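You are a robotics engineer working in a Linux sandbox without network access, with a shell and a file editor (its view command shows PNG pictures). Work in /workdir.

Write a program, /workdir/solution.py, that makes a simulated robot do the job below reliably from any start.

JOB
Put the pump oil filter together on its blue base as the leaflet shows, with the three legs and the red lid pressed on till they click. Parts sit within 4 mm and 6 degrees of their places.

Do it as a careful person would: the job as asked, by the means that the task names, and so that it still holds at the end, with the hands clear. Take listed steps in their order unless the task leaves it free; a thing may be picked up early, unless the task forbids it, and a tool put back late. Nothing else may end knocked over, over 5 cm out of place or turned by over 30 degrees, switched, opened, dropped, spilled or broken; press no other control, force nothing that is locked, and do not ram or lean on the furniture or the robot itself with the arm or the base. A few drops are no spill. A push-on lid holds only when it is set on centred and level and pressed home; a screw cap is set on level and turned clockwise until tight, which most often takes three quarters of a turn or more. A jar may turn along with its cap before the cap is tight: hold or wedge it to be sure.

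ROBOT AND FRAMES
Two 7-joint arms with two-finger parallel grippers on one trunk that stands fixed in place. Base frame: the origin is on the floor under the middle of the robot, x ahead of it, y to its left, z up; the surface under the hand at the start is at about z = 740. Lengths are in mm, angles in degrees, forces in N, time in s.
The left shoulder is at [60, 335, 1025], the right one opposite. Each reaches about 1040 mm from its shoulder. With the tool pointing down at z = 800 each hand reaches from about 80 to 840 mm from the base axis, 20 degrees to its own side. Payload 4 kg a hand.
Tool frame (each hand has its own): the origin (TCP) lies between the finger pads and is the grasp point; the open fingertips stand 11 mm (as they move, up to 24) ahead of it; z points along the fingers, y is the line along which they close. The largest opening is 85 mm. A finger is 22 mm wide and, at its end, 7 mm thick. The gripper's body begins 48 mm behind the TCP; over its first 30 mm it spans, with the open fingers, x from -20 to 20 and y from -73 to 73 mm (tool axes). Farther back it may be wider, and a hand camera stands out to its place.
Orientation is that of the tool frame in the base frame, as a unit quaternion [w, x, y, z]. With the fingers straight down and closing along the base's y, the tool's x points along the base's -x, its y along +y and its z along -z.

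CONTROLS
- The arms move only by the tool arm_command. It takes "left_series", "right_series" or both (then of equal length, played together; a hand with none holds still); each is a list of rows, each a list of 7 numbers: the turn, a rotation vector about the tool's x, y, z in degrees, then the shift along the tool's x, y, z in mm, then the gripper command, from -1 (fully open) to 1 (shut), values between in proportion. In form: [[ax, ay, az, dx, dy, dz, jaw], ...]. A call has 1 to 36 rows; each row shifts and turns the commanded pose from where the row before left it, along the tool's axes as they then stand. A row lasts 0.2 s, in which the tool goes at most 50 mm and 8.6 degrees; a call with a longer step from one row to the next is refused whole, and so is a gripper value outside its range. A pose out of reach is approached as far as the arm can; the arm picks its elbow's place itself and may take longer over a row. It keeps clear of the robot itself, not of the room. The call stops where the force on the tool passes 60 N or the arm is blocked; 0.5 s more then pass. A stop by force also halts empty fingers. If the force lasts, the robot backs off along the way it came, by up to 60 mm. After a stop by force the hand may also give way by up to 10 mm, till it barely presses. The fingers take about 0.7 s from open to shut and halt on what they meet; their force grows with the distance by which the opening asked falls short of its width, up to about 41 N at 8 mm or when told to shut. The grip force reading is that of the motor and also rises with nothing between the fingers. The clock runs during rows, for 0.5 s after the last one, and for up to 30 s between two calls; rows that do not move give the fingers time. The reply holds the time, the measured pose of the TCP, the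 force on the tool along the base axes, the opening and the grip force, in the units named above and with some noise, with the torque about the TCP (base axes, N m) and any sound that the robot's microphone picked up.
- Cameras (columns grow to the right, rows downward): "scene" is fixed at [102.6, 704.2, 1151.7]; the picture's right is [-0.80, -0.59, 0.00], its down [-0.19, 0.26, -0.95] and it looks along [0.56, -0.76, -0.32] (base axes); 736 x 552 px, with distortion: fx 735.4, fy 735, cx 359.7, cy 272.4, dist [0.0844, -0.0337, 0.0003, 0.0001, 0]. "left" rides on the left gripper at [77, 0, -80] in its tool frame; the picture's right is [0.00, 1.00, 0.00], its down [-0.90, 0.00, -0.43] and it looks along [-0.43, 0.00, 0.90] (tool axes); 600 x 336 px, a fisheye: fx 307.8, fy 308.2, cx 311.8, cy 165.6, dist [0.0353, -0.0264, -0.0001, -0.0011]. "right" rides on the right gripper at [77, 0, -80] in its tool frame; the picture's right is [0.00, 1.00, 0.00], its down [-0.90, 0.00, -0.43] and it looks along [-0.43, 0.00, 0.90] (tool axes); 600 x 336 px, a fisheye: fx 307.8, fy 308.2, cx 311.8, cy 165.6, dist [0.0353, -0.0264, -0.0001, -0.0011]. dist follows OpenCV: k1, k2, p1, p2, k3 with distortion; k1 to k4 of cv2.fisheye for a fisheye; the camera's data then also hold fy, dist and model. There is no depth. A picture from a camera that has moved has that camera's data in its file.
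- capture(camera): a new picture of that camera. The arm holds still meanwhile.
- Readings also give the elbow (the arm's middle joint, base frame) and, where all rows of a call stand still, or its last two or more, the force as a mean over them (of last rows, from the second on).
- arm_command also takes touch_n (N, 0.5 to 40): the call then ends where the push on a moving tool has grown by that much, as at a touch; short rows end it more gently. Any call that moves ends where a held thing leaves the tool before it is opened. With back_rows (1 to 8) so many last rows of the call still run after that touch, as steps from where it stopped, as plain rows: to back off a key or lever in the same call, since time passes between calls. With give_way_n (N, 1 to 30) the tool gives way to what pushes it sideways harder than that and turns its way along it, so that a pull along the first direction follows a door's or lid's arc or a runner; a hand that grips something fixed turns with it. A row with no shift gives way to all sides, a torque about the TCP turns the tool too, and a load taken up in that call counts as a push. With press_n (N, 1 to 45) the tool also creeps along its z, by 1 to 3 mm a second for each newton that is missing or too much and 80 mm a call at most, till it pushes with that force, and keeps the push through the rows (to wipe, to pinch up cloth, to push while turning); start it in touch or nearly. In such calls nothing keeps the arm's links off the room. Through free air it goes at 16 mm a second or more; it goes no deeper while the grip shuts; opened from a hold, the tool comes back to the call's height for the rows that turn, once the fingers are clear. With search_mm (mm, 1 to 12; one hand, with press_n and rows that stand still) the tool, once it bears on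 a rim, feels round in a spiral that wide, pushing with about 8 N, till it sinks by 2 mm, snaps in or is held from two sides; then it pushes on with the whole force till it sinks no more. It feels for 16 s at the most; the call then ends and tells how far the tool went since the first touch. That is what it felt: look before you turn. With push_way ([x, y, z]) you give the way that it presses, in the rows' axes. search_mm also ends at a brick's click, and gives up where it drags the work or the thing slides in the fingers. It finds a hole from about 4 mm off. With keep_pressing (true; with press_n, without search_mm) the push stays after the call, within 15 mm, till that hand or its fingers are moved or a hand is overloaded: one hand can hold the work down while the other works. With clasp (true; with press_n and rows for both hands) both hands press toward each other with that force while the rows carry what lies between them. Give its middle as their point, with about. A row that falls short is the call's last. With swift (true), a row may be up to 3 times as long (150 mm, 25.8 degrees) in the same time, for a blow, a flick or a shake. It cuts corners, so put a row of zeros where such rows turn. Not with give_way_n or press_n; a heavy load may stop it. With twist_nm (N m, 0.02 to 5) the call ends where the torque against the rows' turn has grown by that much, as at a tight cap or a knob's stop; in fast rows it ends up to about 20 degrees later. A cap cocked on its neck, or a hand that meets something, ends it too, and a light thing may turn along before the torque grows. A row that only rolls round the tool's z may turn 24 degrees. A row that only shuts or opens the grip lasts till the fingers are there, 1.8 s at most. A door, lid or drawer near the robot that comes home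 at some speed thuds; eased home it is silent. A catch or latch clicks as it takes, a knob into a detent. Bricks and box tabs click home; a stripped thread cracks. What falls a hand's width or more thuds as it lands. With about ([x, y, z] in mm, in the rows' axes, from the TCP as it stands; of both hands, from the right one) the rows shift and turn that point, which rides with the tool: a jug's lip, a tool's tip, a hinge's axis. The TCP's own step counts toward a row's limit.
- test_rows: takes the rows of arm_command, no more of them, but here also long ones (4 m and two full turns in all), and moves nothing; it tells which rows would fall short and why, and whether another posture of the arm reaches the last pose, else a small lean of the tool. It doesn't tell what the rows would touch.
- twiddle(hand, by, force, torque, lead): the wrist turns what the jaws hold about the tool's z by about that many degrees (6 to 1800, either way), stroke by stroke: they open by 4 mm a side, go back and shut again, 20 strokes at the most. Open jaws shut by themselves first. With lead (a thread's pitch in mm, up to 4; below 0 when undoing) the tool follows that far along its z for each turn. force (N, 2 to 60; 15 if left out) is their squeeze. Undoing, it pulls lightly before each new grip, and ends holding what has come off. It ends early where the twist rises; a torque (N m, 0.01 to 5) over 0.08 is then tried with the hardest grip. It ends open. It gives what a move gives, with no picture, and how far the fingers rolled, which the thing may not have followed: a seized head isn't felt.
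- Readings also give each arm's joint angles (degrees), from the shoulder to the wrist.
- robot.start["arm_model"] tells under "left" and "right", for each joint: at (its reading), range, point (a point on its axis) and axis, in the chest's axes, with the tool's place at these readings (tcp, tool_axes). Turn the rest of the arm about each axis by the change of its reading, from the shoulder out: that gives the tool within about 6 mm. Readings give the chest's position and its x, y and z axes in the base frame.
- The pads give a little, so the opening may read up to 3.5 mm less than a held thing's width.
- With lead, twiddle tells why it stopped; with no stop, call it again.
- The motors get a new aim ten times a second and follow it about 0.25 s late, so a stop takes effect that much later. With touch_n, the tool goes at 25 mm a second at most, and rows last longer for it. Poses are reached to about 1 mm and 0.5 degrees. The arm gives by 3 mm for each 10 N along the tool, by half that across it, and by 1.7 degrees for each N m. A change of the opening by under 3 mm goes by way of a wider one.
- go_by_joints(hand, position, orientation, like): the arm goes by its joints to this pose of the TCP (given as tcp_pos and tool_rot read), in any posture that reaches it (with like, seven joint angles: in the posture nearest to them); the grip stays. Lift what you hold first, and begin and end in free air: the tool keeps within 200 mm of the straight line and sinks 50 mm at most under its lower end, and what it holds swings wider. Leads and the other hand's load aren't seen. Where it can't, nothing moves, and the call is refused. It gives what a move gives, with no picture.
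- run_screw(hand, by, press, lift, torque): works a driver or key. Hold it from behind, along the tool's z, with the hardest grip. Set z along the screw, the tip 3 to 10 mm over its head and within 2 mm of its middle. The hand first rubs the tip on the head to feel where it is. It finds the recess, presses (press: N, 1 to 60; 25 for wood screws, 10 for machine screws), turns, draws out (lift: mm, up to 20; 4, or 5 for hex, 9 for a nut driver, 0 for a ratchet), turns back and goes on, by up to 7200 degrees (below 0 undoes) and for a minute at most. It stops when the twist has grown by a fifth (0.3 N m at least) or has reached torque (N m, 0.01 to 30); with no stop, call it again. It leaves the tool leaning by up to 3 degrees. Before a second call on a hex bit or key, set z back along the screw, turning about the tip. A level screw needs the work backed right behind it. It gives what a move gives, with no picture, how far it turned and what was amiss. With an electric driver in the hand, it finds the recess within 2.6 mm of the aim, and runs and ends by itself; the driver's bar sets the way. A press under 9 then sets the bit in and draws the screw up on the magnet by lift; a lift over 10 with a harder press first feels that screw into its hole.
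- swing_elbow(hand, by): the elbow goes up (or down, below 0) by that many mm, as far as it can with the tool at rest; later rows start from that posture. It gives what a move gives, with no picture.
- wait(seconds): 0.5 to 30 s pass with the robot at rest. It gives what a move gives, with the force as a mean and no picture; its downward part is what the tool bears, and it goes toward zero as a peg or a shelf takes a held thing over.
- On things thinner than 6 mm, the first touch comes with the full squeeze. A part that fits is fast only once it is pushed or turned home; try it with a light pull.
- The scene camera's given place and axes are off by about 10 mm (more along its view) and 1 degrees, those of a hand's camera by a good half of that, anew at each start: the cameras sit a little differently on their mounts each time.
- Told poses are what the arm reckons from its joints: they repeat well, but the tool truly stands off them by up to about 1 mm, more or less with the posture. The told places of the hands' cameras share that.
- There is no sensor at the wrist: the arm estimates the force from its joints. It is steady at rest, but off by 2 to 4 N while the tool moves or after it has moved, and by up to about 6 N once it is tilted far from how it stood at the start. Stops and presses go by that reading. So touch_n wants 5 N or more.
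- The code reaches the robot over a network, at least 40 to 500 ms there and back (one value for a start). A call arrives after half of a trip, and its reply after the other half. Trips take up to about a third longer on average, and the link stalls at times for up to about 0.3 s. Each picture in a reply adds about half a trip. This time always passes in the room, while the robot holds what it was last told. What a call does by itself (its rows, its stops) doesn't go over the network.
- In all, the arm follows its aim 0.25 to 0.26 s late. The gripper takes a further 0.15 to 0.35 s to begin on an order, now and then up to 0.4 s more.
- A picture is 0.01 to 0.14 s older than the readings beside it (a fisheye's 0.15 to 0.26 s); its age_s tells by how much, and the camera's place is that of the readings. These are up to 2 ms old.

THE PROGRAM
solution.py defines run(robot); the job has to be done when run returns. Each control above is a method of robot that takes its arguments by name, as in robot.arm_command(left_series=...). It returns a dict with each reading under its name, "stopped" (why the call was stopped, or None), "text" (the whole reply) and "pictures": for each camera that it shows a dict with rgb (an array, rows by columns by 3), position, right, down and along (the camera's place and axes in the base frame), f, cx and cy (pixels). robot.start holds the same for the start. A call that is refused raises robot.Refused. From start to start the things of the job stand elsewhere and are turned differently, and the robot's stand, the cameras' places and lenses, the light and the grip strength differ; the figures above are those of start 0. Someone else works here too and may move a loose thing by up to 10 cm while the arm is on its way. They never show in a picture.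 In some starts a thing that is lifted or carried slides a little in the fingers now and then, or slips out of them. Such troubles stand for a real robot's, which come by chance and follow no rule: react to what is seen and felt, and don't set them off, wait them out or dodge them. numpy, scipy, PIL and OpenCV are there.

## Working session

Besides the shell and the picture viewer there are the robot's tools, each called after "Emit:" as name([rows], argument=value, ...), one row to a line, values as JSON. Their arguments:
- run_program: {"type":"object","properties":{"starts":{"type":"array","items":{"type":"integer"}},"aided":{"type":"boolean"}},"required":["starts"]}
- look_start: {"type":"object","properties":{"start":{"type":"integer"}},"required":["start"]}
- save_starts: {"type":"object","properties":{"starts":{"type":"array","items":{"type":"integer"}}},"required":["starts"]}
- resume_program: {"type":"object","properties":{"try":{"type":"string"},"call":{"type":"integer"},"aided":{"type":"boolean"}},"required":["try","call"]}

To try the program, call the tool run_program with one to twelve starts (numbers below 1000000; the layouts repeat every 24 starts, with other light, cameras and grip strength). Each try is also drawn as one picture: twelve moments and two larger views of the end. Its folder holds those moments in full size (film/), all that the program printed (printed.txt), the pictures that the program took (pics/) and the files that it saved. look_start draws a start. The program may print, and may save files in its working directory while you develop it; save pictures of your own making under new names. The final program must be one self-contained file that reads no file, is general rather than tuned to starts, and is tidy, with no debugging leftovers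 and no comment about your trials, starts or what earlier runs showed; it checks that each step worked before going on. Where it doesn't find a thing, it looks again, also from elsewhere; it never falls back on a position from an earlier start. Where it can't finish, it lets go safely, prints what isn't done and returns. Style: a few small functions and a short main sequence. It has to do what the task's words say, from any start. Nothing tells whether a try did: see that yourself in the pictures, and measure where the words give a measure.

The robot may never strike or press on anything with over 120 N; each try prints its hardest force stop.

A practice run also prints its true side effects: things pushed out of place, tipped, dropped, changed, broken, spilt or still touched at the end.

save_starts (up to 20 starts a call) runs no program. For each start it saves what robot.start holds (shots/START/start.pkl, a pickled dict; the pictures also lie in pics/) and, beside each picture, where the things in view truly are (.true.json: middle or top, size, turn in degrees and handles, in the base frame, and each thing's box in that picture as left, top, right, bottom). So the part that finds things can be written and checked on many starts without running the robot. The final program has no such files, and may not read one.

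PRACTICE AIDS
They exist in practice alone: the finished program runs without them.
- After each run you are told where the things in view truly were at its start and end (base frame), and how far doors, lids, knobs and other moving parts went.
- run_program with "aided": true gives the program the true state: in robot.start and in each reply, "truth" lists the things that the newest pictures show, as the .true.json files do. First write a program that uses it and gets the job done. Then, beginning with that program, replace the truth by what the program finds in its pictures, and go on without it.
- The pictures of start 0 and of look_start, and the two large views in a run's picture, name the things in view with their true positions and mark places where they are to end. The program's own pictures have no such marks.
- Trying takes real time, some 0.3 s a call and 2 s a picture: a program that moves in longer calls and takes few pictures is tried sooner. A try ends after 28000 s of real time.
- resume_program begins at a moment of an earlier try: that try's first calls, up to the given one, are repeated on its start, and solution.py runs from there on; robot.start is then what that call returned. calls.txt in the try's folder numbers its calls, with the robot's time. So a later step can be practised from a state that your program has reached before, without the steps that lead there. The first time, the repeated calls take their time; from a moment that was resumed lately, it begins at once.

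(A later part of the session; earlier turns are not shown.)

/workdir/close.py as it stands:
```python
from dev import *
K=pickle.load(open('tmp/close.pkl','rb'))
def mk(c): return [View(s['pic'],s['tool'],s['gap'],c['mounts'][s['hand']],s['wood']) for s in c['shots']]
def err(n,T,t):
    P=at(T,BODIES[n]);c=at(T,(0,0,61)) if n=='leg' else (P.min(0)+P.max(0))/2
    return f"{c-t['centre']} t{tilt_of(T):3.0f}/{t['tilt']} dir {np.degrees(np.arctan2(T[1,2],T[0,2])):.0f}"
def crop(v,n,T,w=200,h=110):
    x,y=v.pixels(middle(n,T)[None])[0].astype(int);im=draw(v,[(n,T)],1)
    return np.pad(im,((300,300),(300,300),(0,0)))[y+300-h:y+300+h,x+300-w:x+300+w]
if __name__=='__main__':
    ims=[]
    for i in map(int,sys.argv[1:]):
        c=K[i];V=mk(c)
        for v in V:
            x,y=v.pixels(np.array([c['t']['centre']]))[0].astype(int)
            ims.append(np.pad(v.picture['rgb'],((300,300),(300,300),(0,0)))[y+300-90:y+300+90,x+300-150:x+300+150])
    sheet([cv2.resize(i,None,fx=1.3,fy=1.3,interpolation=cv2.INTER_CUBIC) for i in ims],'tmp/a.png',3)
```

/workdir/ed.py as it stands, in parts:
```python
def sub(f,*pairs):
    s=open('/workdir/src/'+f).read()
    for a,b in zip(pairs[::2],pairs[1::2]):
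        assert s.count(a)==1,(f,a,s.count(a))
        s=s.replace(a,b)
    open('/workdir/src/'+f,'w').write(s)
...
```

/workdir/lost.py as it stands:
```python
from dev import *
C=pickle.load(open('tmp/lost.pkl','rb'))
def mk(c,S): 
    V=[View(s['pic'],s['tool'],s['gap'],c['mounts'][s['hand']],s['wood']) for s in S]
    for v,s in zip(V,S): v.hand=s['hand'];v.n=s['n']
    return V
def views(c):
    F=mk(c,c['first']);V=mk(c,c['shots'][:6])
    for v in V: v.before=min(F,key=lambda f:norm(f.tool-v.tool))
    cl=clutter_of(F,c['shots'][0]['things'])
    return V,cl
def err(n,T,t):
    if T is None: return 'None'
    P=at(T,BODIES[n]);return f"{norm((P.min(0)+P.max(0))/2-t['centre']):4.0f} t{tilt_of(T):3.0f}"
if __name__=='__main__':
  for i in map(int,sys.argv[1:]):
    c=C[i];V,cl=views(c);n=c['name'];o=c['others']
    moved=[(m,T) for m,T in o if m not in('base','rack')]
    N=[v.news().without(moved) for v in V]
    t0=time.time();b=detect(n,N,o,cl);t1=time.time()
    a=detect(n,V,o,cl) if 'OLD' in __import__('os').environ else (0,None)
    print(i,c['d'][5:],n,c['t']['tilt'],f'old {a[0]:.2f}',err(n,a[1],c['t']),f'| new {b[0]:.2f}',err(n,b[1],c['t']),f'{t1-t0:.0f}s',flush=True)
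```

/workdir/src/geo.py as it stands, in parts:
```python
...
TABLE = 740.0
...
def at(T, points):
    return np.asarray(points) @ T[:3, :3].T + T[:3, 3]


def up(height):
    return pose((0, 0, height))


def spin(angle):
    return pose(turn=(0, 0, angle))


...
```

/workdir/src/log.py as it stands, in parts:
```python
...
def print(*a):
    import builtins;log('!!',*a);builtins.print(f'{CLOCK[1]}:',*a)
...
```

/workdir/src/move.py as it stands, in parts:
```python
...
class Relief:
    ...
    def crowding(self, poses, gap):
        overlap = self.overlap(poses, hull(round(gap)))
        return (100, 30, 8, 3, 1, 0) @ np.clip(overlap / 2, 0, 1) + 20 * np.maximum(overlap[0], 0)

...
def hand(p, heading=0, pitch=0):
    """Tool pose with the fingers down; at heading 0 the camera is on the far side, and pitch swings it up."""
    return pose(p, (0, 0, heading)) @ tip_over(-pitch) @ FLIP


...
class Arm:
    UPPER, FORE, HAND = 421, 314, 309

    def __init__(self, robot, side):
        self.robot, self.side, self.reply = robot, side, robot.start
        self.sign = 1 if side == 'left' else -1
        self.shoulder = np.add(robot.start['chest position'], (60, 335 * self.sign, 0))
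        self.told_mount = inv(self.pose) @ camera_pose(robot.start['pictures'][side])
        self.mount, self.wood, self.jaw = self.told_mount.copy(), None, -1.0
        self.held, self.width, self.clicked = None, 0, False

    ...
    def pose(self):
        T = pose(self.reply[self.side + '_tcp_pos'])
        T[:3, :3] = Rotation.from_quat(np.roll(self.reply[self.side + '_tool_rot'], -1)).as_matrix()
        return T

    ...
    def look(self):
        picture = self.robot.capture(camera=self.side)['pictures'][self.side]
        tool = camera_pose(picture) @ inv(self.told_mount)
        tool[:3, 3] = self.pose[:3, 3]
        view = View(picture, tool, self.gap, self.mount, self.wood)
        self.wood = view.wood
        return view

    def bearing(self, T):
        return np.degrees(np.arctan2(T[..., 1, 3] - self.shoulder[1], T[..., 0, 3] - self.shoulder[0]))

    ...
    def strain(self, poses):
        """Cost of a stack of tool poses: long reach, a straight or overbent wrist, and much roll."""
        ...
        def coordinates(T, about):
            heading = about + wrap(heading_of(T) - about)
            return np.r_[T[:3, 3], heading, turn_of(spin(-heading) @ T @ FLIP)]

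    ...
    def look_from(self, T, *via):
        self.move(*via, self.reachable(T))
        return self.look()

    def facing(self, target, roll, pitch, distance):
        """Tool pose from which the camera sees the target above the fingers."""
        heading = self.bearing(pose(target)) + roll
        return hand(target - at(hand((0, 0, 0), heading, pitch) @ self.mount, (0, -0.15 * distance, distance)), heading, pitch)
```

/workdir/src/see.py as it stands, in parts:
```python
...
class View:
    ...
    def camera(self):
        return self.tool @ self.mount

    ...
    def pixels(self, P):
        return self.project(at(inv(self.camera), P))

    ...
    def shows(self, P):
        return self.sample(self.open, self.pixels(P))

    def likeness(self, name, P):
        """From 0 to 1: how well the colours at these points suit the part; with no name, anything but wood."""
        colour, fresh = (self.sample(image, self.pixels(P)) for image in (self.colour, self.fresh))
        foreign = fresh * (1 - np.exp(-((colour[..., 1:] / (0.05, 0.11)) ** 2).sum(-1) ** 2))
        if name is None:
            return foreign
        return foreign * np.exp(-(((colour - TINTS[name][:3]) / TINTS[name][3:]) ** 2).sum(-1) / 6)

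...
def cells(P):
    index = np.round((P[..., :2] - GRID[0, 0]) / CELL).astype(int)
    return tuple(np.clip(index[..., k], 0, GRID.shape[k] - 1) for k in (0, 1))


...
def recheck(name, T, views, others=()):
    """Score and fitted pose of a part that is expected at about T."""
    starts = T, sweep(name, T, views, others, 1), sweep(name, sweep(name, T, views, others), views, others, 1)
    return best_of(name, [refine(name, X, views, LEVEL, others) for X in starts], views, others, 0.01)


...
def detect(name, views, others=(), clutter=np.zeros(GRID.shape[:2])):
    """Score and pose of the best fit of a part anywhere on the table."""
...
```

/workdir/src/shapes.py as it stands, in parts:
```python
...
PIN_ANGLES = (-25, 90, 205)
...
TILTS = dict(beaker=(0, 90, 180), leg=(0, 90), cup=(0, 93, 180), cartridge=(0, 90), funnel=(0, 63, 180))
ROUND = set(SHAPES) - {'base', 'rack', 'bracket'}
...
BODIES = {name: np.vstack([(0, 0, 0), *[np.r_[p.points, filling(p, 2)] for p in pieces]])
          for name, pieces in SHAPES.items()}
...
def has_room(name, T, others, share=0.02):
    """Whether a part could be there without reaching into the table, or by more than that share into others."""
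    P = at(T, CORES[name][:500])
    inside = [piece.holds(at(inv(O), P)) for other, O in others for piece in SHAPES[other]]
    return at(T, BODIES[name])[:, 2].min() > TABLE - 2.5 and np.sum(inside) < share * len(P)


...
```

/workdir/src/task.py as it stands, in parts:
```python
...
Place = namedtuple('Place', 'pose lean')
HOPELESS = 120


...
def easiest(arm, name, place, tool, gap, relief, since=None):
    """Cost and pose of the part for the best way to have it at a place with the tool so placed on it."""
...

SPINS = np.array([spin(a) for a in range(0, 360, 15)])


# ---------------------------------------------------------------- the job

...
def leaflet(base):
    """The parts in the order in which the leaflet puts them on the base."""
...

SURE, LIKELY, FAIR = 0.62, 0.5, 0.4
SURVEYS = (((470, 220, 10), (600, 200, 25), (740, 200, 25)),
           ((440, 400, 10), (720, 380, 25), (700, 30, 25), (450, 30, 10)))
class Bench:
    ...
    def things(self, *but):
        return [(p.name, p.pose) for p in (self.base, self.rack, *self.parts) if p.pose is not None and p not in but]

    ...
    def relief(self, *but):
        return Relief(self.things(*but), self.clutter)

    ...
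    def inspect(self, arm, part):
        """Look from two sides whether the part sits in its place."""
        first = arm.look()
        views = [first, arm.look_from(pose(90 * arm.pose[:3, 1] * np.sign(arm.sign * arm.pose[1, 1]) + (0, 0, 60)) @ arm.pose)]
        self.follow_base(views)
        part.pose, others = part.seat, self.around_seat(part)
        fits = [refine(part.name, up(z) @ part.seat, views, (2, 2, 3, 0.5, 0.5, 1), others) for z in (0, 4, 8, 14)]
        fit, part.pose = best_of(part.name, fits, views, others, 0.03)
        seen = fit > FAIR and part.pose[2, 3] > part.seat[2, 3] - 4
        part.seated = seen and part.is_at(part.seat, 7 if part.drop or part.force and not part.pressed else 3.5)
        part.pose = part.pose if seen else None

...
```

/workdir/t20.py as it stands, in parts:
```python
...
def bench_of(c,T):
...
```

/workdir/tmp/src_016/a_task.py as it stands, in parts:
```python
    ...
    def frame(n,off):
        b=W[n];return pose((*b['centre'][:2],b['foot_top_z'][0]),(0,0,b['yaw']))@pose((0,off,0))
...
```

```bash
cd /workdir && export OMP_NUM_THREADS=1 && cat > t28.py <<'EOF'
from t20 import *
for i in (10,31):
    c=C[i];b,part,V=bench_of(c,None)
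    o=b.things(part);print(part.name,[(n,T[:3,3]) for n,T in o])
    T=pose((*c['t']['centre'][:2],740))
    print(recheck(c['name'],T,V,o)[0],has_room(c['name'],T,o,.3),b.clutter[cells(T[:3,3])], detect(c['name'],V,o,b.clutter)[0], detect(c['name'],V,o)[0])
EOF
python t28.py
```

```text
cartridge [('base', array([665.48,   2.6 , 739.99])), ('rack', array([731.47, 335.56, 740.  ])), ('beaker', array([666.7 ,   2.51, 751.75])), ('leg', array([676.68,  63.53, 752.04])), ('leg', array([605.54, -12.74, 751.97])), ('leg', array([704.84, -45.25, 751.36])), ('bracket', array([665.84,   2.29, 856.7 ])), ('cup', array([666.88,   2.94, 844.43])), ('strainer', array([665.36,   2.96, 846.18])), ('spreader', array([ 494.5, -188.5,  740. ])), ('lid', array([ 641.43, -267.58,  740.  ])), ('funnel', array([730.99, 230.07, 752.69]))]
0.7026591392635585 True 787.0 0.27855802965759713 0.698172171100078
spreader [('base', array([628.18,  -8.06, 739.99])), ('rack', array([730.72, 235.07, 740.  ])), ('beaker', array([628.68,  -8.28, 751.39])), ('leg', array([585.56, -52.93, 752.04])), ('leg', array([686.56, -28.32, 751.76])), ('cup', array([449.63, -37.77, 740.  ])), ('strainer', array([ 600.12, -358.26,  740.  ])), ('cartridge', array([ 626.51, -236.95,  740.  ])), ('lid', array([ 473.13, -222.8 ,  740.  ])), ('funnel', array([435.56, 162.66, 744.42]))]
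0.8825704878079013 True 803.0 0 0.881844431344593
```

```bash
cd /workdir && ./build.sh && awk 'length>120{print FILENAME": "FNR": "length}' src/geo.py src/shapes.py src/see.py src/move.py src/task.py | wc -l; python -m pyflakes solution.py 2>&1 | head; python - <<'EOF'
import re,ast
s=open('solution.py').read()
t=ast.parse(s)
names=[n.name for n in ast.walk(t) if isinstance(n,(ast.FunctionDef,ast.ClassDef))]+[x.id for n in t.body if isinstance(n,ast.Assign) for tt in n.targets for x in ast.walk(tt) if isinstance(x,ast.Name)]+[a.asname or a.name for n in t.body if isinstance(n,(ast.Import,ast.ImportFrom)) for a in n.names]
print([n for n in names if len(re.findall(r'\b'+n+r'\b',s))<2])
print(sorted([(n.end_lineno-n.lineno+1,n.name) for n in ast.walk(t) if isinstance(n,ast.FunctionDef)])[-12:],len([n for n in ast.walk(t) if isinstance(n,ast.FunctionDef)]))
EOF
awk 'length>120{print FILENAME":"FNR":"$0}' src/geo.py src/shapes.py src/see.py src/move.py src/task.py
```

```text
1211 solution.py
15
python3.13: No module named pyflakes
['run']
[(15, 'detect'), (16, 'assemble'), (16, 'guesses'), (17, 'follow_base'), (17, 'refine'), (18, 'lower'), (19, 'take'), (21, 'fit_leg'), (22, 'fit_mount'), (24, 'bring'), (25, 'shift'), (27, 'plan')] 132
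src/shapes.py:27:        self.profile, self.centre, self.clear, self.shiny = np.array(profile, float), np.array([*centre, 0.0]), clear, shiny
src/see.py:244:    if not any(footprint.query(at(O, BODIES[other][::9])[:, :2], distance_upper_bound=5)[0].min() < 5 for other, O in others):
src/see.py:252:    """The best of some scores and poses; a part on its head hides edges that it shows upright, so it has to win clearly."""
src/see.py:257:    """Score and pose of a fallen leg near T, either way round, where its colour stands out best from what is beside it."""
src/see.py:268:        return 2 * np.mean([v.likeness('leg', at(X, flanks)) * np.sign(out) for v in views]) + 0.005 * (X[2, 3] - TABLE - 8)
src/see.py:327:    sightings = [(view, view.pixels(P), view.shows(P)[:, None], T) for view, P, T in sightings if view.shows(P).mean() > 0.6]
src/move.py:145:        stops = [coordinates(self.pose, self.bearing(self.pose) + roll), *[coordinates(T, self.bearing(T)) for T in goals]]
src/move.py:190:                self.reply = self.robot.go_by_joints(hand=self.side, position=home[:3, 3].tolist(), orientation=[0, 1, 0, 0],
src/move.py:204:        return hand(target - at(hand((0, 0, 0), heading, pitch) @ self.mount, (0, -0.15 * distance, distance)), heading, pitch)
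src/task.py:8:             leg=[(16, height, room, abs(height - 64) / 8 + 12 - room) for height in (0, 16, 32, 48, 64, 72, 80) for room in (12, 6)],
src/task.py:17:    sites = [np.eye(4)] if name in ROUND else [spin(a) @ pose((52, 0, 0), (0, 0, b)) for a in PIN_ANGLES for b in (0, 180)]
src/task.py:37:    cost = arm.strain(up(25) @ poses) + relief.crowding(poses, gap) + 6 * (1 - poses[:, 2, 2] ** 2) + 60 * poses[:, 2, 1] ** 2
src/task.py:215:        rows = [(arm, np.array([arm.facing(target, (way - arm.bearing(pose(target))) % 180 - 90, pitch, 170) @ pose((0, along, 0))
src/task.py:243:        views = [first, arm.look_from(pose(90 * arm.pose[:3, 1] * np.sign(arm.sign * arm.pose[1, 1]) + (0, 0, 60)) @ arm.pose)]
src/task.py:283:        return np.array([easiest(arm, part.name, place, g.tool, g.width + 12, there)[0] + g.cost / 2 for arm, g in options])
```

```bash
cd /workdir && cat > e.py <<'EOF'
from ed import *
s=open('src/geo.py').read()
if not s.startswith('"""'):
    open('src/geo.py','w').write('''"""Put the pump oil filter together on its base, in the order of its leaflet.

Each part has a small solid model, which is fitted to the edges and colours in the hand cameras' pictures.
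A part is taken, looked at in the fingers, lowered by touch and checked in its place; what has moved or fallen
is looked for anew. Lengths are in mm, angles in degrees, and poses are 4 x 4 matrices in the base frame.
"""
'''+s)
sub('shapes.py','''        self.profile, self.centre, self.clear, self.shiny = np.array(profile, float), np.array([*centre, 0.0]), clear, shiny
''','''        self.profile, self.centre = np.array(profile, float), np.array([*centre, 0.0])
        self.clear, self.shiny = clear, shiny
''')
sub('see.py','''    if not any(footprint.query(at(O, BODIES[other][::9])[:, :2], distance_upper_bound=5)[0].min() < 5 for other, O in others):
''','''    gaps = [footprint.query(at(O, BODIES[other][::9])[:, :2], distance_upper_bound=5)[0].min() for other, O in others]
    if min(gaps, default=5) >= 5:
''',
'''"""The best of some scores and poses; a part on its head hides edges that it shows upright, so it has to win clearly."""''',
'''"""The best of some scores and poses; a part on its head shows fewer edges, so it has to win clearly."""''',
'''"""Score and pose of a fallen leg near T, either way round, where its colour stands out best from what is beside it."""''',
'''"""Score and pose of a fallen leg near T, either way round, where its colour best stands out from the ground."""''',
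'''        return 2 * np.mean([v.likeness('leg', at(X, flanks)) * np.sign(out) for v in views]) + 0.005 * (X[2, 3] - TABLE - 8)
''','''        spill = np.mean([view.likeness('leg', at(X, flanks)) * np.sign(out) for view in views])
        return 2 * spill + 0.005 * (X[2, 3] - TABLE - 8)
''',
'''    sightings = [(view, view.pixels(P), view.shows(P)[:, None], T) for view, P, T in sightings if view.shows(P).mean() > 0.6]
''','''    sightings = [(v, v.pixels(P), v.shows(P)[:, None], T) for v, P, T in sightings if v.shows(P).mean() > 0.6]
''')
sub('move.py','''        stops = [coordinates(self.pose, self.bearing(self.pose) + roll), *[coordinates(T, self.bearing(T)) for T in goals]]
''','''        stops = [coordinates(self.pose, self.bearing(self.pose) + roll)]
        stops += [coordinates(T, self.bearing(T)) for T in goals]
''',
'''position=home[:3, 3].tolist(), orientation=[0, 1, 0, 0],
                                                     like=[-35, 9, -20, 97, 3, 75, 16])''','''position=home[:3, 3].tolist(),
                                                     orientation=[0, 1, 0, 0], like=self.EASY_JOINTS)''',
'''    UPPER, FORE, HAND = 421, 314, 309
''','''    """One arm with its gripper and camera."""
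    UPPER, FORE, HAND = 421, 314, 309
    EASY_JOINTS = [-35, 9, -20, 97, 3, 75, 16]
''',
'''        return hand(target - at(hand((0, 0, 0), heading, pitch) @ self.mount, (0, -0.15 * distance, distance)), heading, pitch)
''','''        ahead = at(hand((0, 0, 0), heading, pitch) @ self.mount, (0, -0.15 * distance, distance))
        return hand(target - ahead, heading, pitch)
''')
sub('task.py','''             leg=[(16, height, room, abs(height - 64) / 8 + 12 - room) for height in (0, 16, 32, 48, 64, 72, 80) for room in (12, 6)],
''','''             leg=[(16, height, room, abs(height - 64) / 8 + 12 - room)
                  for height in (0, 16, 32, 48, 64, 72, 80) for room in (12, 6)],
''',
'''    sites = [np.eye(4)] if name in ROUND else [spin(a) @ pose((52, 0, 0), (0, 0, b)) for a in PIN_ANGLES for b in (0, 180)]
    steepest = 136 if name in TILTS else 32
''','''    lugs = [spin(a) @ pose((52, 0, 0), (0, 0, b)) for a in PIN_ANGLES for b in (0, 180)]
    sites, steepest = [np.eye(4)] if name in ROUND else lugs, 136 if name in TILTS else 32
''',
'''    cost = arm.strain(up(25) @ poses) + relief.crowding(poses, gap) + 6 * (1 - poses[:, 2, 2] ** 2) + 60 * poses[:, 2, 1] ** 2
''','''    slant = 6 * (1 - poses[:, 2, 2] ** 2) + 60 * poses[:, 2, 1] ** 2
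    cost = arm.strain(up(25) @ poses) + relief.crowding(poses, gap) + slant
''',
'''        rows = [(arm, np.array([arm.facing(target, (way - arm.bearing(pose(target))) % 180 - 90, pitch, 170) @ pose((0, along, 0))
                                for along in (-90, 0, 90)])) for arm in self.arms for pitch in (0, 25)]
''','''        steps = np.array([pose((0, along, 0)) for along in (-90, 0, 90)])
        rows = [(arm, arm.facing(target, (way - arm.bearing(pose(target))) % 180 - 90, pitch, 170) @ steps)
                for arm in self.arms for pitch in (0, 25)]
''',
'''        first = arm.look()
        views = [first, arm.look_from(pose(90 * arm.pose[:3, 1] * np.sign(arm.sign * arm.pose[1, 1]) + (0, 0, 60)) @ arm.pose)]
''','''        aside = 90 * arm.pose[:3, 1] * np.copysign(1, arm.sign * arm.pose[1, 1]) + (0, 0, 60)
        views = [arm.look(), arm.look_from(pose(aside) @ arm.pose)]
''',
'''        return np.array([easiest(arm, part.name, place, g.tool, g.width + 12, there)[0] + g.cost / 2 for arm, g in options])
''','''        return np.array([easiest(arm, part.name, place, g.tool, g.width + 12, there)[0] + g.cost / 2
                         for arm, g in options])
''',
'''SPINS = np.array([spin(a) for a in range(0, 360, 15)])


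''','',
'''HOPELESS = 120
''','''SPINS = np.array([spin(a) for a in range(0, 360, 15)])
HOPELESS = 120
''',
'''SURE, LIKELY, FAIR = 0.62, 0.5, 0.4
SURVEYS =''','''# Scores of a fit, and two rounds of stations (x, y, pitch) from which each hand looks over its side of the table.
SURE, LIKELY, FAIR = 0.62, 0.5, 0.4
SURVEYS =''')
EOF
python e.py && ./build.sh dev && awk 'length>120{print FILENAME":"FNR":"$0}' src/geo.py src/shapes.py src/see.py src/move.py src/task.py; sed -n 40,62p src/task.py
```

```text
1294 solution.py
    cost = arm.strain(up(25) @ poses) + relief.crowding(poses, gap) + slant
    if since is not None:
        cost += abs(wrap(heading_of(poses) - heading_of(since))) / 60
    return cost.min(), turned[cost.argmin()]


def stopovers(part, relief, socket):
    """Places at which a part can be put down on its way, to be taken up anew."""
    free = [relief.free_spot(np.array(p)) for p in (part.pose[:2, 3], (520, 250), (520, 0), (520, -250))]
    tilts = (80,) if part.name == 'funnel' else TILTS.get(part.name, (0,))[:2]
    rests = [spin(a) @ resting(part.name, tilt) for tilt in tilts
             for a in range(0, 1 if part.name in ROUND and tilt == 0 else 360, 60)]
    places = [Place(spot @ rest, 54) for spot in free for rest in rests]
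    return [Place(socket, 34)] * (part.name == 'funnel') + places


# ---------------------------------------------------------------- the job

class Part:
    """A piece of the kit. It belongs at a place on its host, is let go so far over that, and may need pressing."""

    def __init__(self, name, host=None, place=(0, 0, 0), drop=0, force=0):
        self.name, self.host, self.offset, self.drop, self.force = name, host, pose(place), drop, force
```

Emit:
run_program(starts=[50,51,52,53,54,55,56,57,58,59,60,61], aided=true)

```text
start 50: the program ran to its end; ended at 501 s after 222 calls; force stops 0; side effects: none; picture: runs/021_start50/film.png
truly, at the start (base frame, mm): filter base middle [660.0, 28.0, 753.0], turned -99.0 degrees; catch beaker middle [583.0, 364.0, 779.0], turned -68.0 degrees; cup bracket middle [541.0, 211.0, 744.0], turned 167.0 degrees; filter cup middle [432.0, -257.0, 783.0], turned -41.0 degrees; brass strainer middle [714.0, -127.0, 745.0], turned -167.0 degrees; paper cartridge middle [501.0, -131.0, 766.0], turned 143.0 degrees; spreader disc middle [384.0, 75.0, 745.0], turned 1.0 degrees; oil funnel middle [507.0, 157.0, 768.0], turned 153.0 degrees; stand leg middle [731.0, 330.0, 813.0], turned 90.0 degrees; stand leg middle [731.0, 285.0, 813.0], turned 90.0 degrees; stand leg middle [731.0, 240.0, 813.0], turned 90.0 degrees; filter lid middle [791.0, -213.0, 754.0], turned 35.0 degrees; tall rotor middle [576.0, -400.0, 752.0], turned -90.0 degrees; filter leaflet middle [880.0, 128.0, 873.0], turned -95.0 degrees
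truly, at the end (base frame, mm): filter base middle [660.0, 27.0, 753.0], turned -99.0 degrees; catch beaker middle [646.0, 30.0, 790.0], turned -77.0 degrees; cup bracket middle [664.0, 27.0, 861.0], turned -99.0 degrees; filter cup middle [647.0, 30.0, 886.0], turned -52.0 degrees; paper cartridge middle [647.0, 30.0, 883.0], turned -152.0 degrees; spreader disc middle [648.0, 30.0, 914.0], turned -6.0 degrees; oil funnel middle [648.0, 30.0, 957.0], turned 158.0 degrees; stand leg middle [628.0, 89.0, 812.0], turned 51.0 degrees; stand leg middle [706.0, 20.0, 812.0], turned 45.0 degrees; stand leg middle [611.0, -22.0, 812.0], turned 129.0 degrees; filter lid middle [647.0, 30.0, 934.0], turned 35.0 degrees; tall stator middle [526.0, -500.0, 752.0], turned -90.0 degrees; tall rotor middle [576.0, -400.0, 752.0], turned -90.0 degrees; short stator middle [626.0, -500.0, 748.0], turned -90.0 degrees; end cover middle [521.0, -660.0, 749.0], turned -90.0 degrees; short rotor middle [676.0, -400.0, 748.0], turned -90.0 degrees
222: The filter is put together.

start 51: the program ran to its end; ended at 523 s after 205 calls; force stops 0; side effects: none; picture: runs/021_start51/film.png
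truly, at the start (base frame, mm): filter base middle [446.0, -23.0, 753.0], turned -164.0 degrees; catch beaker middle [852.0, 266.0, 779.0], turned -125.0 degrees; cup bracket middle [624.0, -43.0, 744.0], turned 88.0 degrees; filter cup middle [667.0, -260.0, 783.0], turned 61.0 degrees; brass strainer middle [435.0, -334.0, 745.0], turned 59.0 degrees; paper cartridge middle [436.0, -253.0, 766.0], turned 9.0 degrees; spreader disc middle [627.0, -354.0, 745.0], turned 112.0 degrees; oil funnel middle [584.0, -170.0, 768.0], turned -2.0 degrees; stand leg middle [731.0, 230.0, 813.0], turned 90.0 degrees; stand leg middle [731.0, 185.0, 813.0], turned 90.0 degrees; stand leg middle [731.0, 140.0, 813.0], turned 90.0 degrees; filter lid middle [734.0, -71.0, 754.0], turned -79.0 degrees; tall rotor middle [576.0, -500.0, 752.0], turned -90.0 degrees; short rotor middle [676.0, -500.0, 748.0], turned -90.0 degrees; tall stator middle [526.0, -600.0, 752.0], turned -90.0 degrees; short stator middle [626.0, -600.0, 748.0], turned -90.0 degrees
truly, at the end (base frame, mm): filter base middle [446.0, -23.0, 753.0], turned -164.0 degrees; catch beaker middle [442.0, -9.0, 790.0], turned -130.0 degrees; cup bracket middle [447.0, -25.0, 861.0], turned -163.0 degrees; filter cup middle [443.0, -8.0, 886.0], turned 66.0 degrees; brass strainer middle [443.0, -7.0, 852.0], turned 59.0 degrees; paper cartridge middle [444.0, -8.0, 883.0], turned 21.0 degrees; spreader disc middle [443.0, -7.0, 914.0], turned 109.0 degrees; oil funnel middle [443.0, -8.0, 957.0], turned 7.0 degrees; stand leg middle [488.0, 33.0, 812.0], turned 95.0 degrees; stand leg middle [459.0, -68.0, 812.0], turned 89.0 degrees; stand leg middle [380.0, 1.0, 812.0], turned 101.0 degrees; filter lid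 middle [443.0, -8.0, 934.0], turned -85.0 degrees; tall rotor middle [576.0, -500.0, 752.0], turned -90.0 degrees; tall stator middle [526.0, -600.0, 752.0], turned -90.0 degrees; short stator middle [626.0, -600.0, 748.0], turned -90.0 degrees; short rotor middle [676.0, -500.0, 748.0], turned -90.0 degrees
205: The filter is put together.

start 52: the program ran to its end; ended at 562 s after 221 calls; force stops 0; side effects: none; picture: runs/021_start52/film.png
truly, at the start (base frame, mm): filter base middle [630.0, -134.0, 753.0], turned 23.0 degrees; catch beaker middle [453.0, 272.0, 779.0], turned -97.0 degrees; cup bracket middle [591.0, 65.0, 744.0], turned -68.0 degrees; filter cup middle [428.0, -42.0, 783.0], turned -179.0 degrees; brass strainer middle [510.0, -422.0, 745.0], turned 116.0 degrees; paper cartridge middle [479.0, -141.0, 766.0], turned -126.0 degrees; spreader disc middle [491.0, -251.0, 745.0], turned 98.0 degrees; oil funnel middle [716.0, 326.0, 768.0], turned -75.0 degrees; stand leg middle [731.0, 230.0, 813.0], turned 90.0 degrees; stand leg middle [731.0, 185.0, 813.0], turned 90.0 degrees; stand leg middle [731.0, 140.0, 813.0], turned 90.0 degrees; filter lid middle [450.0, 108.0, 754.0], turned 45.0 degrees; tall rotor middle [576.0, -500.0, 752.0], turned -90.0 degrees; short rotor middle [676.0, -500.0, 748.0], turned -90.0 degrees; tall stator middle [526.0, -600.0, 752.0], turned -90.0 degrees; short stator middle [626.0, -600.0, 748.0], turned -90.0 degrees
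truly, at the end (base frame, mm): filter base middle [630.0, -134.0, 753.0], turned 23.0 degrees; catch beaker middle [636.0, -148.0, 790.0], turned -150.0 degrees; cup bracket middle [629.0, -130.0, 861.0], turned 23.0 degrees; filter cup middle [636.0, -146.0, 886.0], turned -178.0 degrees; paper cartridge middle [636.0, -147.0, 883.0], turned -124.0 degrees; spreader disc middle [637.0, -146.0, 914.0], turned 98.0 degrees; oil funnel middle [636.0, -146.0, 957.0], turned -82.0 degrees; stand leg middle [594.0, -194.0, 812.0], turned 50.0 degrees; stand leg middle [611.0, -91.0, 812.0], turned 93.0 degrees; stand leg middle [697.0, -150.0, 812.0], turned 53.0 degrees; filter lid middle [636.0, -146.0, 934.0], turned 34.0 degrees; tall rotor middle [576.0, -500.0, 752.0], turned -90.0 degrees; tall stator middle [526.0, -600.0, 752.0], turned -90.0 degrees; short stator middle [626.0, -600.0, 748.0], turned -90.0 degrees; short rotor middle [676.0, -500.0, 748.0], turned -90.0 degrees
141: the cartridge is not where it was
221: The filter is put together.

start 53: the program ran to its end; ended at 532 s after 228 calls; force stops 0; side effects: none; picture: runs/021_start53/film.png
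truly, at the start (base frame, mm): filter base middle [705.0, 33.0, 753.0], turned -14.0 degrees; catch beaker middle [719.0, 310.0, 779.0], turned 107.0 degrees; cup bracket middle [445.0, 60.0, 744.0], turned -41.0 degrees; filter cup middle [685.0, -150.0, 783.0], turned -127.0 degrees; brass strainer middle [690.0, 218.0, 745.0], turned 74.0 degrees; paper cartridge middle [579.0, -124.0, 766.0], turned -119.0 degrees; spreader disc middle [705.0, -285.0, 745.0], turned -172.0 degrees; oil funnel middle [571.0, 347.0, 768.0], turned 52.0 degrees; stand leg middle [781.0, 330.0, 813.0], turned 90.0 degrees; stand leg middle [781.0, 285.0, 813.0], turned 90.0 degrees; stand leg middle [781.0, 240.0, 813.0], turned 90.0 degrees; filter lid middle [587.0, -241.0, 754.0], turned -156.0 degrees; tall rotor middle [626.0, -400.0, 752.0], turned -90.0 degrees; short rotor middle [726.0, -400.0, 748.0], turned -90.0 degrees; tall stator middle [576.0, -500.0, 752.0], turned -90.0 degrees; short stator middle [676.0, -500.0, 748.0], turned -90.0 degrees
truly, at the end (base frame, mm): filter base middle [705.0, 33.0, 753.0], turned -14.0 degrees; catch beaker middle [703.0, 19.0, 790.0], turned 97.0 degrees; cup bracket middle [707.0, 36.0, 861.0], turned -14.0 degrees; filter cup middle [703.0, 19.0, 886.0], turned -133.0 degrees; brass strainer middle [703.0, 19.0, 852.0], turned 84.0 degrees; paper cartridge middle [704.0, 19.0, 883.0], turned -120.0 degrees; oil funnel middle [703.0, 18.0, 957.0], turned 50.0 degrees; stand leg middle [641.0, 6.0, 812.0], turned 94.0 degrees; stand leg middle [716.0, 79.0, 812.0], turned 55.0 degrees; stand leg middle [750.0, -20.0, 812.0], turned 29.0 degrees; filter lid middle [703.0, 19.0, 934.0], turned -110.0 degrees; tall stator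 middle [576.0, -500.0, 752.0], turned -90.0 degrees; tall rotor middle [626.0, -400.0, 752.0], turned -90.0 degrees; end cover middle [571.0, -660.0, 749.0], turned -90.0 degrees; short stator middle [676.0, -500.0, 748.0], turned -90.0 degrees; short rotor middle [726.0, -400.0, 748.0], turned -90.0 degrees
131: the fingers missed the strainer
228: The filter is put together.

start 54: the program ran to its end; ended at 506 s after 219 calls; force stops 0; side effects: none; picture: runs/021_start54/film.png
truly, at the start (base frame, mm): filter base middle [669.0, -43.0, 753.0], turned -20.0 degrees; catch beaker middle [666.0, 396.0, 779.0], turned -151.0 degrees; cup bracket middle [522.0, 139.0, 744.0], turned 80.0 degrees; filter cup middle [651.0, -205.0, 783.0], turned 57.0 degrees; brass strainer middle [515.0, -77.0, 745.0], turned -21.0 degrees; paper cartridge middle [502.0, 13.0, 766.0], turned -169.0 degrees; spreader disc middle [501.0, -157.0, 745.0], turned -157.0 degrees; oil funnel middle [475.0, 120.0, 768.0], turned -23.0 degrees; stand leg middle [731.0, 280.0, 813.0], turned 90.0 degrees; stand leg middle [731.0, 235.0, 813.0], turned 90.0 degrees; stand leg middle [731.0, 190.0, 813.0], turned 90.0 degrees; filter lid middle [418.0, -59.0, 754.0], turned 92.0 degrees; tall rotor middle [576.0, -450.0, 752.0], turned -90.0 degrees; short rotor middle [676.0, -450.0, 748.0], turned -90.0 degrees; tall stator middle [526.0, -550.0, 752.0], turned -90.0 degrees; short stator middle [626.0, -550.0, 748.0], turned -90.0 degrees
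truly, at the end (base frame, mm): filter base middle [669.0, -43.0, 753.0], turned -20.0 degrees; catch beaker middle [665.0, -57.0, 790.0], turned 83.0 degrees; cup bracket middle [671.0, -40.0, 861.0], turned -20.0 degrees; filter cup middle [666.0, -56.0, 886.0], turned 55.0 degrees; brass strainer middle [665.0, -57.0, 852.0], turned -18.0 degrees; paper cartridge middle [666.0, -56.0, 883.0], turned -169.0 degrees; spreader disc middle [666.0, -56.0, 914.0], turned -155.0 degrees; oil funnel middle [666.0, -55.0, 957.0], turned -41.0 degrees; stand leg middle [603.0, -63.0, 812.0], turned 95.0 degrees; stand leg middle [685.0, 1.0, 812.0], turned 50.0 degrees; stand leg middle [708.0, -100.0, 812.0], turned 37.0 degrees; filter lid middle [666.0, -56.0, 934.0], turned 88.0 degrees; tall stator middle [526.0, -550.0, 752.0], turned -90.0 degrees; tall rotor middle [576.0, -450.0, 752.0], turned -90.0 degrees; short stator middle [626.0, -550.0, 748.0], turned -90.0 degrees; short rotor middle [676.0, -450.0, 748.0], turned -90.0 degrees
219: The filter is put together.

start 55: the program ran to its end; ended at 533 s after 231 calls; force stops 0; side effects: none; picture: runs/021_start55/film.png
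truly, at the start (base frame, mm): filter base middle [437.0, -11.0, 753.0], turned 89.0 degrees; catch beaker middle [674.0, 282.0, 779.0], turned -12.0 degrees; cup bracket middle [440.0, 206.0, 744.0], turned 83.0 degrees; filter cup middle [664.0, -290.0, 783.0], turned 180.0 degrees; brass strainer middle [635.0, -189.0, 745.0], turned -38.0 degrees; paper cartridge middle [665.0, 29.0, 766.0], turned 169.0 degrees; spreader disc middle [652.0, 161.0, 745.0], turned -49.0 degrees; oil funnel middle [577.0, 286.0, 768.0], turned 102.0 degrees; stand leg middle [731.0, 330.0, 813.0], turned 90.0 degrees; stand leg middle [731.0, 285.0, 813.0], turned 90.0 degrees; stand leg middle [731.0, 240.0, 813.0], turned 90.0 degrees; filter lid middle [580.0, -66.0, 754.0], turned 137.0 degrees; tall rotor middle [576.0, -400.0, 752.0], turned -90.0 degrees; short rotor middle [676.0, -400.0, 748.0], turned -90.0 degrees; tall stator middle [526.0, -500.0, 752.0], turned -90.0 degrees; short stator middle [626.0, -500.0, 748.0], turned -90.0 degrees
truly, at the end (base frame, mm): filter base middle [437.0, -12.0, 753.0], turned 89.0 degrees; catch beaker middle [453.0, -12.0, 790.0], turned -13.0 degrees; cup bracket middle [435.0, -11.0, 861.0], turned 89.0 degrees; filter cup middle [454.0, -11.0, 886.0], turned -180.0 degrees; brass strainer middle [454.0, -12.0, 852.0], turned -19.0 degrees; paper cartridge middle [455.0, -11.0, 883.0], turned 176.0 degrees; spreader disc middle [455.0, -11.0, 914.0], turned -66.0 degrees; oil funnel middle [454.0, -11.0, 957.0], turned 93.0 degrees; stand leg middle [477.0, -68.0, 812.0], turned 84.0 degrees; stand leg middle [390.0, -10.0, 812.0], turned 90.0 degrees; stand leg middle [479.0, 44.0, 812.0], turned 46.0 degrees; filter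 lid middle [454.0, -11.0, 934.0], turned 147.0 degrees; tall stator middle [526.0, -500.0, 752.0], turned -90.0 degrees; tall rotor middle [576.0, -400.0, 752.0], turned -90.0 degrees; short stator middle [626.0, -500.0, 748.0], turned -90.0 degrees; end cover middle [521.0, -660.0, 749.0], turned -90.0 degrees
134: the strainer slipped out
231: The filter is put together.

start 56: the program ran to its end; ended at 549 s after 214 calls; force stops 0; side effects: none; picture: runs/021_start56/film.png
truly, at the start (base frame, mm): filter base middle [652.0, -1.0, 753.0], turned 105.0 degrees; catch beaker middle [579.0, 298.0, 779.0], turned 127.0 degrees; cup bracket middle [401.0, 122.0, 744.0], turned 41.0 degrees; filter cup middle [367.0, -52.0, 783.0], turned 48.0 degrees; brass strainer middle [514.0, -73.0, 745.0], turned 1.0 degrees; paper cartridge middle [578.0, 148.0, 766.0], turned -7.0 degrees; spreader disc middle [495.0, -188.0, 745.0], turned 19.0 degrees; oil funnel middle [451.0, 53.0, 768.0], turned 69.0 degrees; stand leg middle [731.0, 380.0, 813.0], turned 90.0 degrees; stand leg middle [731.0, 335.0, 813.0], turned 90.0 degrees; stand leg middle [731.0, 290.0, 813.0], turned 90.0 degrees; filter lid middle [642.0, -267.0, 754.0], turned 175.0 degrees; tall rotor middle [576.0, -350.0, 752.0], turned -90.0 degrees; short rotor middle [676.0, -350.0, 748.0], turned -90.0 degrees; tall stator middle [526.0, -450.0, 752.0], turned -90.0 degrees; short stator middle [626.0, -450.0, 748.0], turned -90.0 degrees
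truly, at the end (base frame, mm): filter base middle [652.0, -1.0, 753.0], turned 105.0 degrees; catch beaker middle [667.0, 3.0, 790.0], turned 117.0 degrees; cup bracket middle [650.0, -2.0, 861.0], turned 105.0 degrees; filter cup middle [668.0, 3.0, 886.0], turned 46.0 degrees; brass strainer middle [668.0, 3.0, 852.0], turned 2.0 degrees; paper cartridge middle [668.0, 2.0, 883.0], turned 2.0 degrees; oil funnel middle [669.0, 2.0, 957.0], turned 64.0 degrees; stand leg middle [706.0, -45.0, 812.0], turned 48.0 degrees; stand leg middle [606.0, -13.0, 812.0], turned 91.0 degrees; stand leg middle [677.0, 63.0, 812.0], turned 63.0 degrees; filter lid middle [668.0, 3.0, 934.0], turned 163.0 degrees; tall stator middle [526.0, -450.0, 752.0], turned -90.0 degrees; tall rotor middle [576.0, -350.0, 752.0], turned -90.0 degrees; end cover middle [521.0, -610.0, 749.0], turned -90.0 degrees; short stator middle [626.0, -450.0, 748.0], turned -90.0 degrees; short rotor middle [676.0, -350.0, 748.0], turned -90.0 degrees
214: The filter is put together.

start 57: the program ran to its end; ended at 520 s after 208 calls; force stops 0; side effects: none; picture: runs/021_start57/film.png
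truly, at the start (base frame, mm): filter base middle [665.0, -118.0, 753.0], turned 9.0 degrees; catch beaker middle [631.0, 284.0, 779.0], turned -17.0 degrees; cup bracket middle [594.0, 60.0, 744.0], turned -99.0 degrees; filter cup middle [440.0, -262.0, 783.0], turned 147.0 degrees; brass strainer middle [429.0, 30.0, 745.0], turned -91.0 degrees; paper cartridge middle [765.0, -288.0, 766.0], turned -39.0 degrees; spreader disc middle [510.0, -132.0, 745.0], turned 0.0 degrees; oil funnel middle [660.0, 66.0, 768.0], turned -161.0 degrees; stand leg middle [731.0, 280.0, 813.0], turned 90.0 degrees; stand leg middle [731.0, 235.0, 813.0], turned 90.0 degrees; stand leg middle [731.0, 190.0, 813.0], turned 90.0 degrees; filter lid middle [615.0, -336.0, 754.0], turned -169.0 degrees; tall rotor middle [576.0, -450.0, 752.0], turned -90.0 degrees; tall stator middle [526.0, -550.0, 752.0], turned -90.0 degrees; short rotor middle [676.0, -450.0, 748.0], turned -90.0 degrees
truly, at the end (base frame, mm): filter base middle [665.0, -118.0, 753.0], turned 9.0 degrees; catch beaker middle [667.0, -133.0, 790.0], turned -49.0 degrees; cup bracket middle [664.0, -114.0, 861.0], turned 9.0 degrees; filter cup middle [668.0, -132.0, 886.0], turned 147.0 degrees; brass strainer middle [668.0, -131.0, 852.0], turned -111.0 degrees; paper cartridge middle [667.0, -132.0, 883.0], turned -48.0 degrees; spreader disc middle [669.0, -132.0, 914.0], turned 12.0 degrees; oil funnel middle [669.0, -131.0, 957.0], turned -166.0 degrees; stand leg middle [616.0, -167.0, 812.0], turned 93.0 degrees; stand leg middle [658.0, -72.0, 812.0], turned 98.0 degrees; stand leg middle [727.0, -150.0, 812.0], turned 44.0 degrees; filter lid middle [668.0, -132.0, 934.0], turned -166.0 degrees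; tall stator middle [526.0, -550.0, 752.0], turned -90.0 degrees; tall rotor middle [576.0, -450.0, 752.0], turned -90.0 degrees; short stator middle [626.0, -550.0, 748.0], turned -90.0 degrees; short rotor middle [676.0, -450.0, 748.0], turned -90.0 degrees
208: The filter is put together.

start 58: the program ran to its end; ended at 552 s after 222 calls; force stops 0; side effects: none; picture: runs/021_start58/film.png
truly, at the start (base frame, mm): filter base middle [647.0, 21.0, 753.0], turned -91.0 degrees; catch beaker middle [545.0, 427.0, 779.0], turned -180.0 degrees; cup bracket middle [593.0, 217.0, 744.0], turned 151.0 degrees; filter cup middle [714.0, -130.0, 783.0], turned -44.0 degrees; brass strainer middle [531.0, -324.0, 745.0], turned 102.0 degrees; paper cartridge middle [550.0, -103.0, 766.0], turned 169.0 degrees; spreader disc middle [440.0, -8.0, 745.0], turned 28.0 degrees; oil funnel middle [598.0, 233.0, 761.0], turned 139.0 degrees; stand leg middle [731.0, 330.0, 813.0], turned 90.0 degrees; stand leg middle [731.0, 285.0, 813.0], turned 90.0 degrees; stand leg middle [731.0, 240.0, 813.0], turned 90.0 degrees; filter lid middle [524.0, 89.0, 754.0], turned 89.0 degrees; tall rotor middle [576.0, -400.0, 752.0], turned -90.0 degrees; short rotor middle [676.0, -400.0, 748.0], turned -90.0 degrees; tall stator middle [526.0, -500.0, 752.0], turned -90.0 degrees; short stator middle [626.0, -500.0, 748.0], turned -90.0 degrees
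truly, at the end (base frame, mm): filter base middle [647.0, 20.0, 753.0], turned -91.0 degrees; catch beaker middle [633.0, 21.0, 790.0], turned 177.0 degrees; cup bracket middle [651.0, 21.0, 861.0], turned -91.0 degrees; filter cup middle [634.0, 21.0, 886.0], turned -37.0 degrees; brass strainer middle [634.0, 22.0, 852.0], turned 119.0 degrees; paper cartridge middle [635.0, 21.0, 883.0], turned 161.0 degrees; spreader disc middle [634.0, 22.0, 914.0], turned 35.0 degrees; oil funnel middle [635.0, 22.0, 957.0], turned 144.0 degrees; stand leg middle [607.0, 77.0, 812.0], turned 77.0 degrees; stand leg middle [694.0, 20.0, 812.0], turned 107.0 degrees; stand leg middle [606.0, -35.0, 812.0], turned 96.0 degrees; filter lid middle [634.0, 21.0, 934.0], turned 84.0 degrees; tall stator middle [526.0, -500.0, 752.0], turned -90.0 degrees; tall rotor middle [576.0, -400.0, 752.0], turned -90.0 degrees; short stator middle [626.0, -500.0, 748.0], turned -90.0 degrees; end cover middle [521.0, -660.0, 749.0], turned -90.0 degrees
222: The filter is put together.

start 59: the program ran to its end; ended at 506 s after 220 calls; force stops 0; side effects: none; picture: runs/021_start59/film.png
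truly, at the start (base frame, mm): filter base middle [675.0, 35.0, 753.0], turned -91.0 degrees; catch beaker middle [497.0, -34.0, 779.0], turned 127.0 degrees; cup bracket middle [613.0, 213.0, 744.0], turned -75.0 degrees; filter cup middle [695.0, -110.0, 783.0], turned -110.0 degrees; brass strainer middle [589.0, -148.0, 745.0], turned -110.0 degrees; paper cartridge middle [808.0, -186.0, 766.0], turned 53.0 degrees; spreader disc middle [360.0, -210.0, 745.0], turned 149.0 degrees; oil funnel middle [725.0, 424.0, 768.0], turned -7.0 degrees; stand leg middle [731.0, 330.0, 813.0], turned 90.0 degrees; stand leg middle [731.0, 285.0, 813.0], turned 90.0 degrees; stand leg middle [731.0, 240.0, 813.0], turned 90.0 degrees; filter lid middle [485.0, -136.0, 754.0], turned 113.0 degrees; tall rotor middle [576.0, -400.0, 752.0], turned -90.0 degrees; short rotor middle [676.0, -400.0, 748.0], turned -90.0 degrees; tall stator middle [526.0, -500.0, 752.0], turned -90.0 degrees
truly, at the end (base frame, mm): filter base middle [675.0, 35.0, 753.0], turned -91.0 degrees; catch beaker middle [661.0, 35.0, 790.0], turned 128.0 degrees; cup bracket middle [678.0, 35.0, 861.0], turned -91.0 degrees; filter cup middle [661.0, 35.0, 886.0], turned -107.0 degrees; paper cartridge middle [662.0, 34.0, 883.0], turned 50.0 degrees; spreader disc middle [662.0, 34.0, 914.0], turned 148.0 degrees; oil funnel middle [661.0, 34.0, 957.0], turned 9.0 degrees; stand leg middle [635.0, 92.0, 812.0], turned 106.0 degrees; stand leg middle [722.0, 35.0, 812.0], turned 49.0 degrees; stand leg middle [633.0, -20.0, 812.0], turned 100.0 degrees; filter lid middle [661.0, 35.0, 934.0], turned 116.0 degrees; tall stator middle [526.0, -500.0, 752.0], turned -90.0 degrees; tall rotor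 middle [576.0, -400.0, 752.0], turned -90.0 degrees; short stator middle [626.0, -500.0, 748.0], turned -90.0 degrees; end cover middle [521.0, -660.0, 749.0], turned -90.0 degrees; short rotor middle [676.0, -400.0, 748.0], turned -90.0 degrees
220: The filter is put together.

start 60: the program ran to its end; ended at 462 s after 203 calls; force stops 0; side effects: none; picture: runs/021_start60/film.png
truly, at the start (base frame, mm): filter base middle [654.0, 66.0, 753.0], turned -15.0 degrees; catch beaker middle [803.0, 385.0, 779.0], turned 21.0 degrees; cup bracket middle [417.0, 38.0, 744.0], turned -173.0 degrees; filter cup middle [675.0, -160.0, 783.0], turned 8.0 degrees; brass strainer middle [491.0, -75.0, 745.0], turned -59.0 degrees; paper cartridge middle [585.0, -90.0, 766.0], turned -18.0 degrees; spreader disc middle [392.0, -200.0, 745.0], turned 62.0 degrees; oil funnel middle [477.0, 177.0, 768.0], turned 173.0 degrees; stand leg middle [731.0, 330.0, 813.0], turned 90.0 degrees; stand leg middle [731.0, 285.0, 813.0], turned 90.0 degrees; stand leg middle [731.0, 240.0, 813.0], turned 90.0 degrees; filter lid middle [661.0, -267.0, 754.0], turned 5.0 degrees; tall rotor middle [576.0, -400.0, 752.0], turned -90.0 degrees; short rotor middle [676.0, -400.0, 748.0], turned -90.0 degrees; tall stator middle [526.0, -500.0, 752.0], turned -90.0 degrees; short stator middle [626.0, -500.0, 748.0], turned -90.0 degrees
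truly, at the end (base frame, mm): filter base middle [654.0, 66.0, 753.0], turned -15.0 degrees; catch beaker middle [650.0, 51.0, 790.0], turned 18.0 degrees; cup bracket middle [655.0, 68.0, 861.0], turned -14.0 degrees; filter cup middle [651.0, 51.0, 886.0], turned 33.0 degrees; brass strainer middle [652.0, 51.0, 852.0], turned -76.0 degrees; paper cartridge middle [652.0, 52.0, 883.0], turned -22.0 degrees; spreader disc middle [652.0, 52.0, 914.0], turned 119.0 degrees; oil funnel middle [651.0, 51.0, 957.0], turned 159.0 degrees; stand leg middle [589.0, 40.0, 812.0], turned 81.0 degrees; stand leg middle [666.0, 111.0, 812.0], turned 109.0 degrees; stand leg middle [698.0, 12.0, 812.0], turned 98.0 degrees; filter lid middle [651.0, 51.0, 934.0], turned 5.0 degrees; tall stator middle [526.0, -500.0, 752.0], turned -90.0 degrees; tall rotor middle [576.0, -400.0, 752.0], turned -90.0 degrees; short stator middle [626.0, -500.0, 748.0], turned -90.0 degrees; end cover middle [521.0, -660.0, 749.0], turned -90.0 degrees
203: The filter is put together.

start 61: the program ran to its end; ended at 469 s after 206 calls; force stops 0; side effects: none; picture: runs/021_start61/film.png
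truly, at the start (base frame, mm): filter base middle [496.0, 129.0, 753.0], turned 166.0 degrees; catch beaker middle [648.0, 353.0, 779.0], turned 28.0 degrees; cup bracket middle [491.0, 348.0, 744.0], turned -35.0 degrees; filter cup middle [679.0, -107.0, 783.0], turned -4.0 degrees; brass strainer middle [701.0, 133.0, 745.0], turned -1.0 degrees; paper cartridge middle [500.0, -29.0, 766.0], turned -14.0 degrees; spreader disc middle [572.0, -231.0, 745.0], turned -138.0 degrees; oil funnel middle [634.0, 10.0, 768.0], turned 77.0 degrees; stand leg middle [731.0, 380.0, 813.0], turned 90.0 degrees; stand leg middle [731.0, 335.0, 813.0], turned 90.0 degrees; stand leg middle [731.0, 290.0, 813.0], turned 90.0 degrees; filter lid middle [564.0, -145.0, 754.0], turned 3.0 degrees; tall rotor middle [576.0, -350.0, 752.0], turned -90.0 degrees; tall stator middle [526.0, -450.0, 752.0], turned -90.0 degrees; short rotor middle [676.0, -350.0, 748.0], turned -90.0 degrees
truly, at the end (base frame, mm): filter base middle [496.0, 129.0, 753.0], turned 166.0 degrees; catch beaker middle [500.0, 143.0, 790.0], turned 30.0 degrees; cup bracket middle [496.0, 125.0, 861.0], turned 166.0 degrees; filter cup middle [500.0, 143.0, 886.0], turned -9.0 degrees; paper cartridge middle [500.0, 142.0, 883.0], turned -6.0 degrees; spreader disc middle [500.0, 143.0, 914.0], turned -130.0 degrees; oil funnel middle [499.0, 143.0, 957.0], turned 72.0 degrees; stand leg middle [560.0, 155.0, 812.0], turned 90.0 degrees; stand leg middle [484.0, 83.0, 812.0], turned 103.0 degrees; stand leg middle [452.0, 182.0, 812.0], turned 86.0 degrees; filter lid middle [500.0, 143.0, 934.0], turned 10.0 degrees; tall stator middle [526.0, -450.0, 752.0], turned -90.0 degrees; tall rotor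 middle [576.0, -350.0, 752.0], turned -90.0 degrees; end cover middle [521.0, -610.0, 749.0], turned -90.0 degrees; short stator middle [626.0, -450.0, 748.0], turned -90.0 degrees; short rotor middle [676.0, -350.0, 748.0], turned -90.0 degrees
206: The filter is put together.
```

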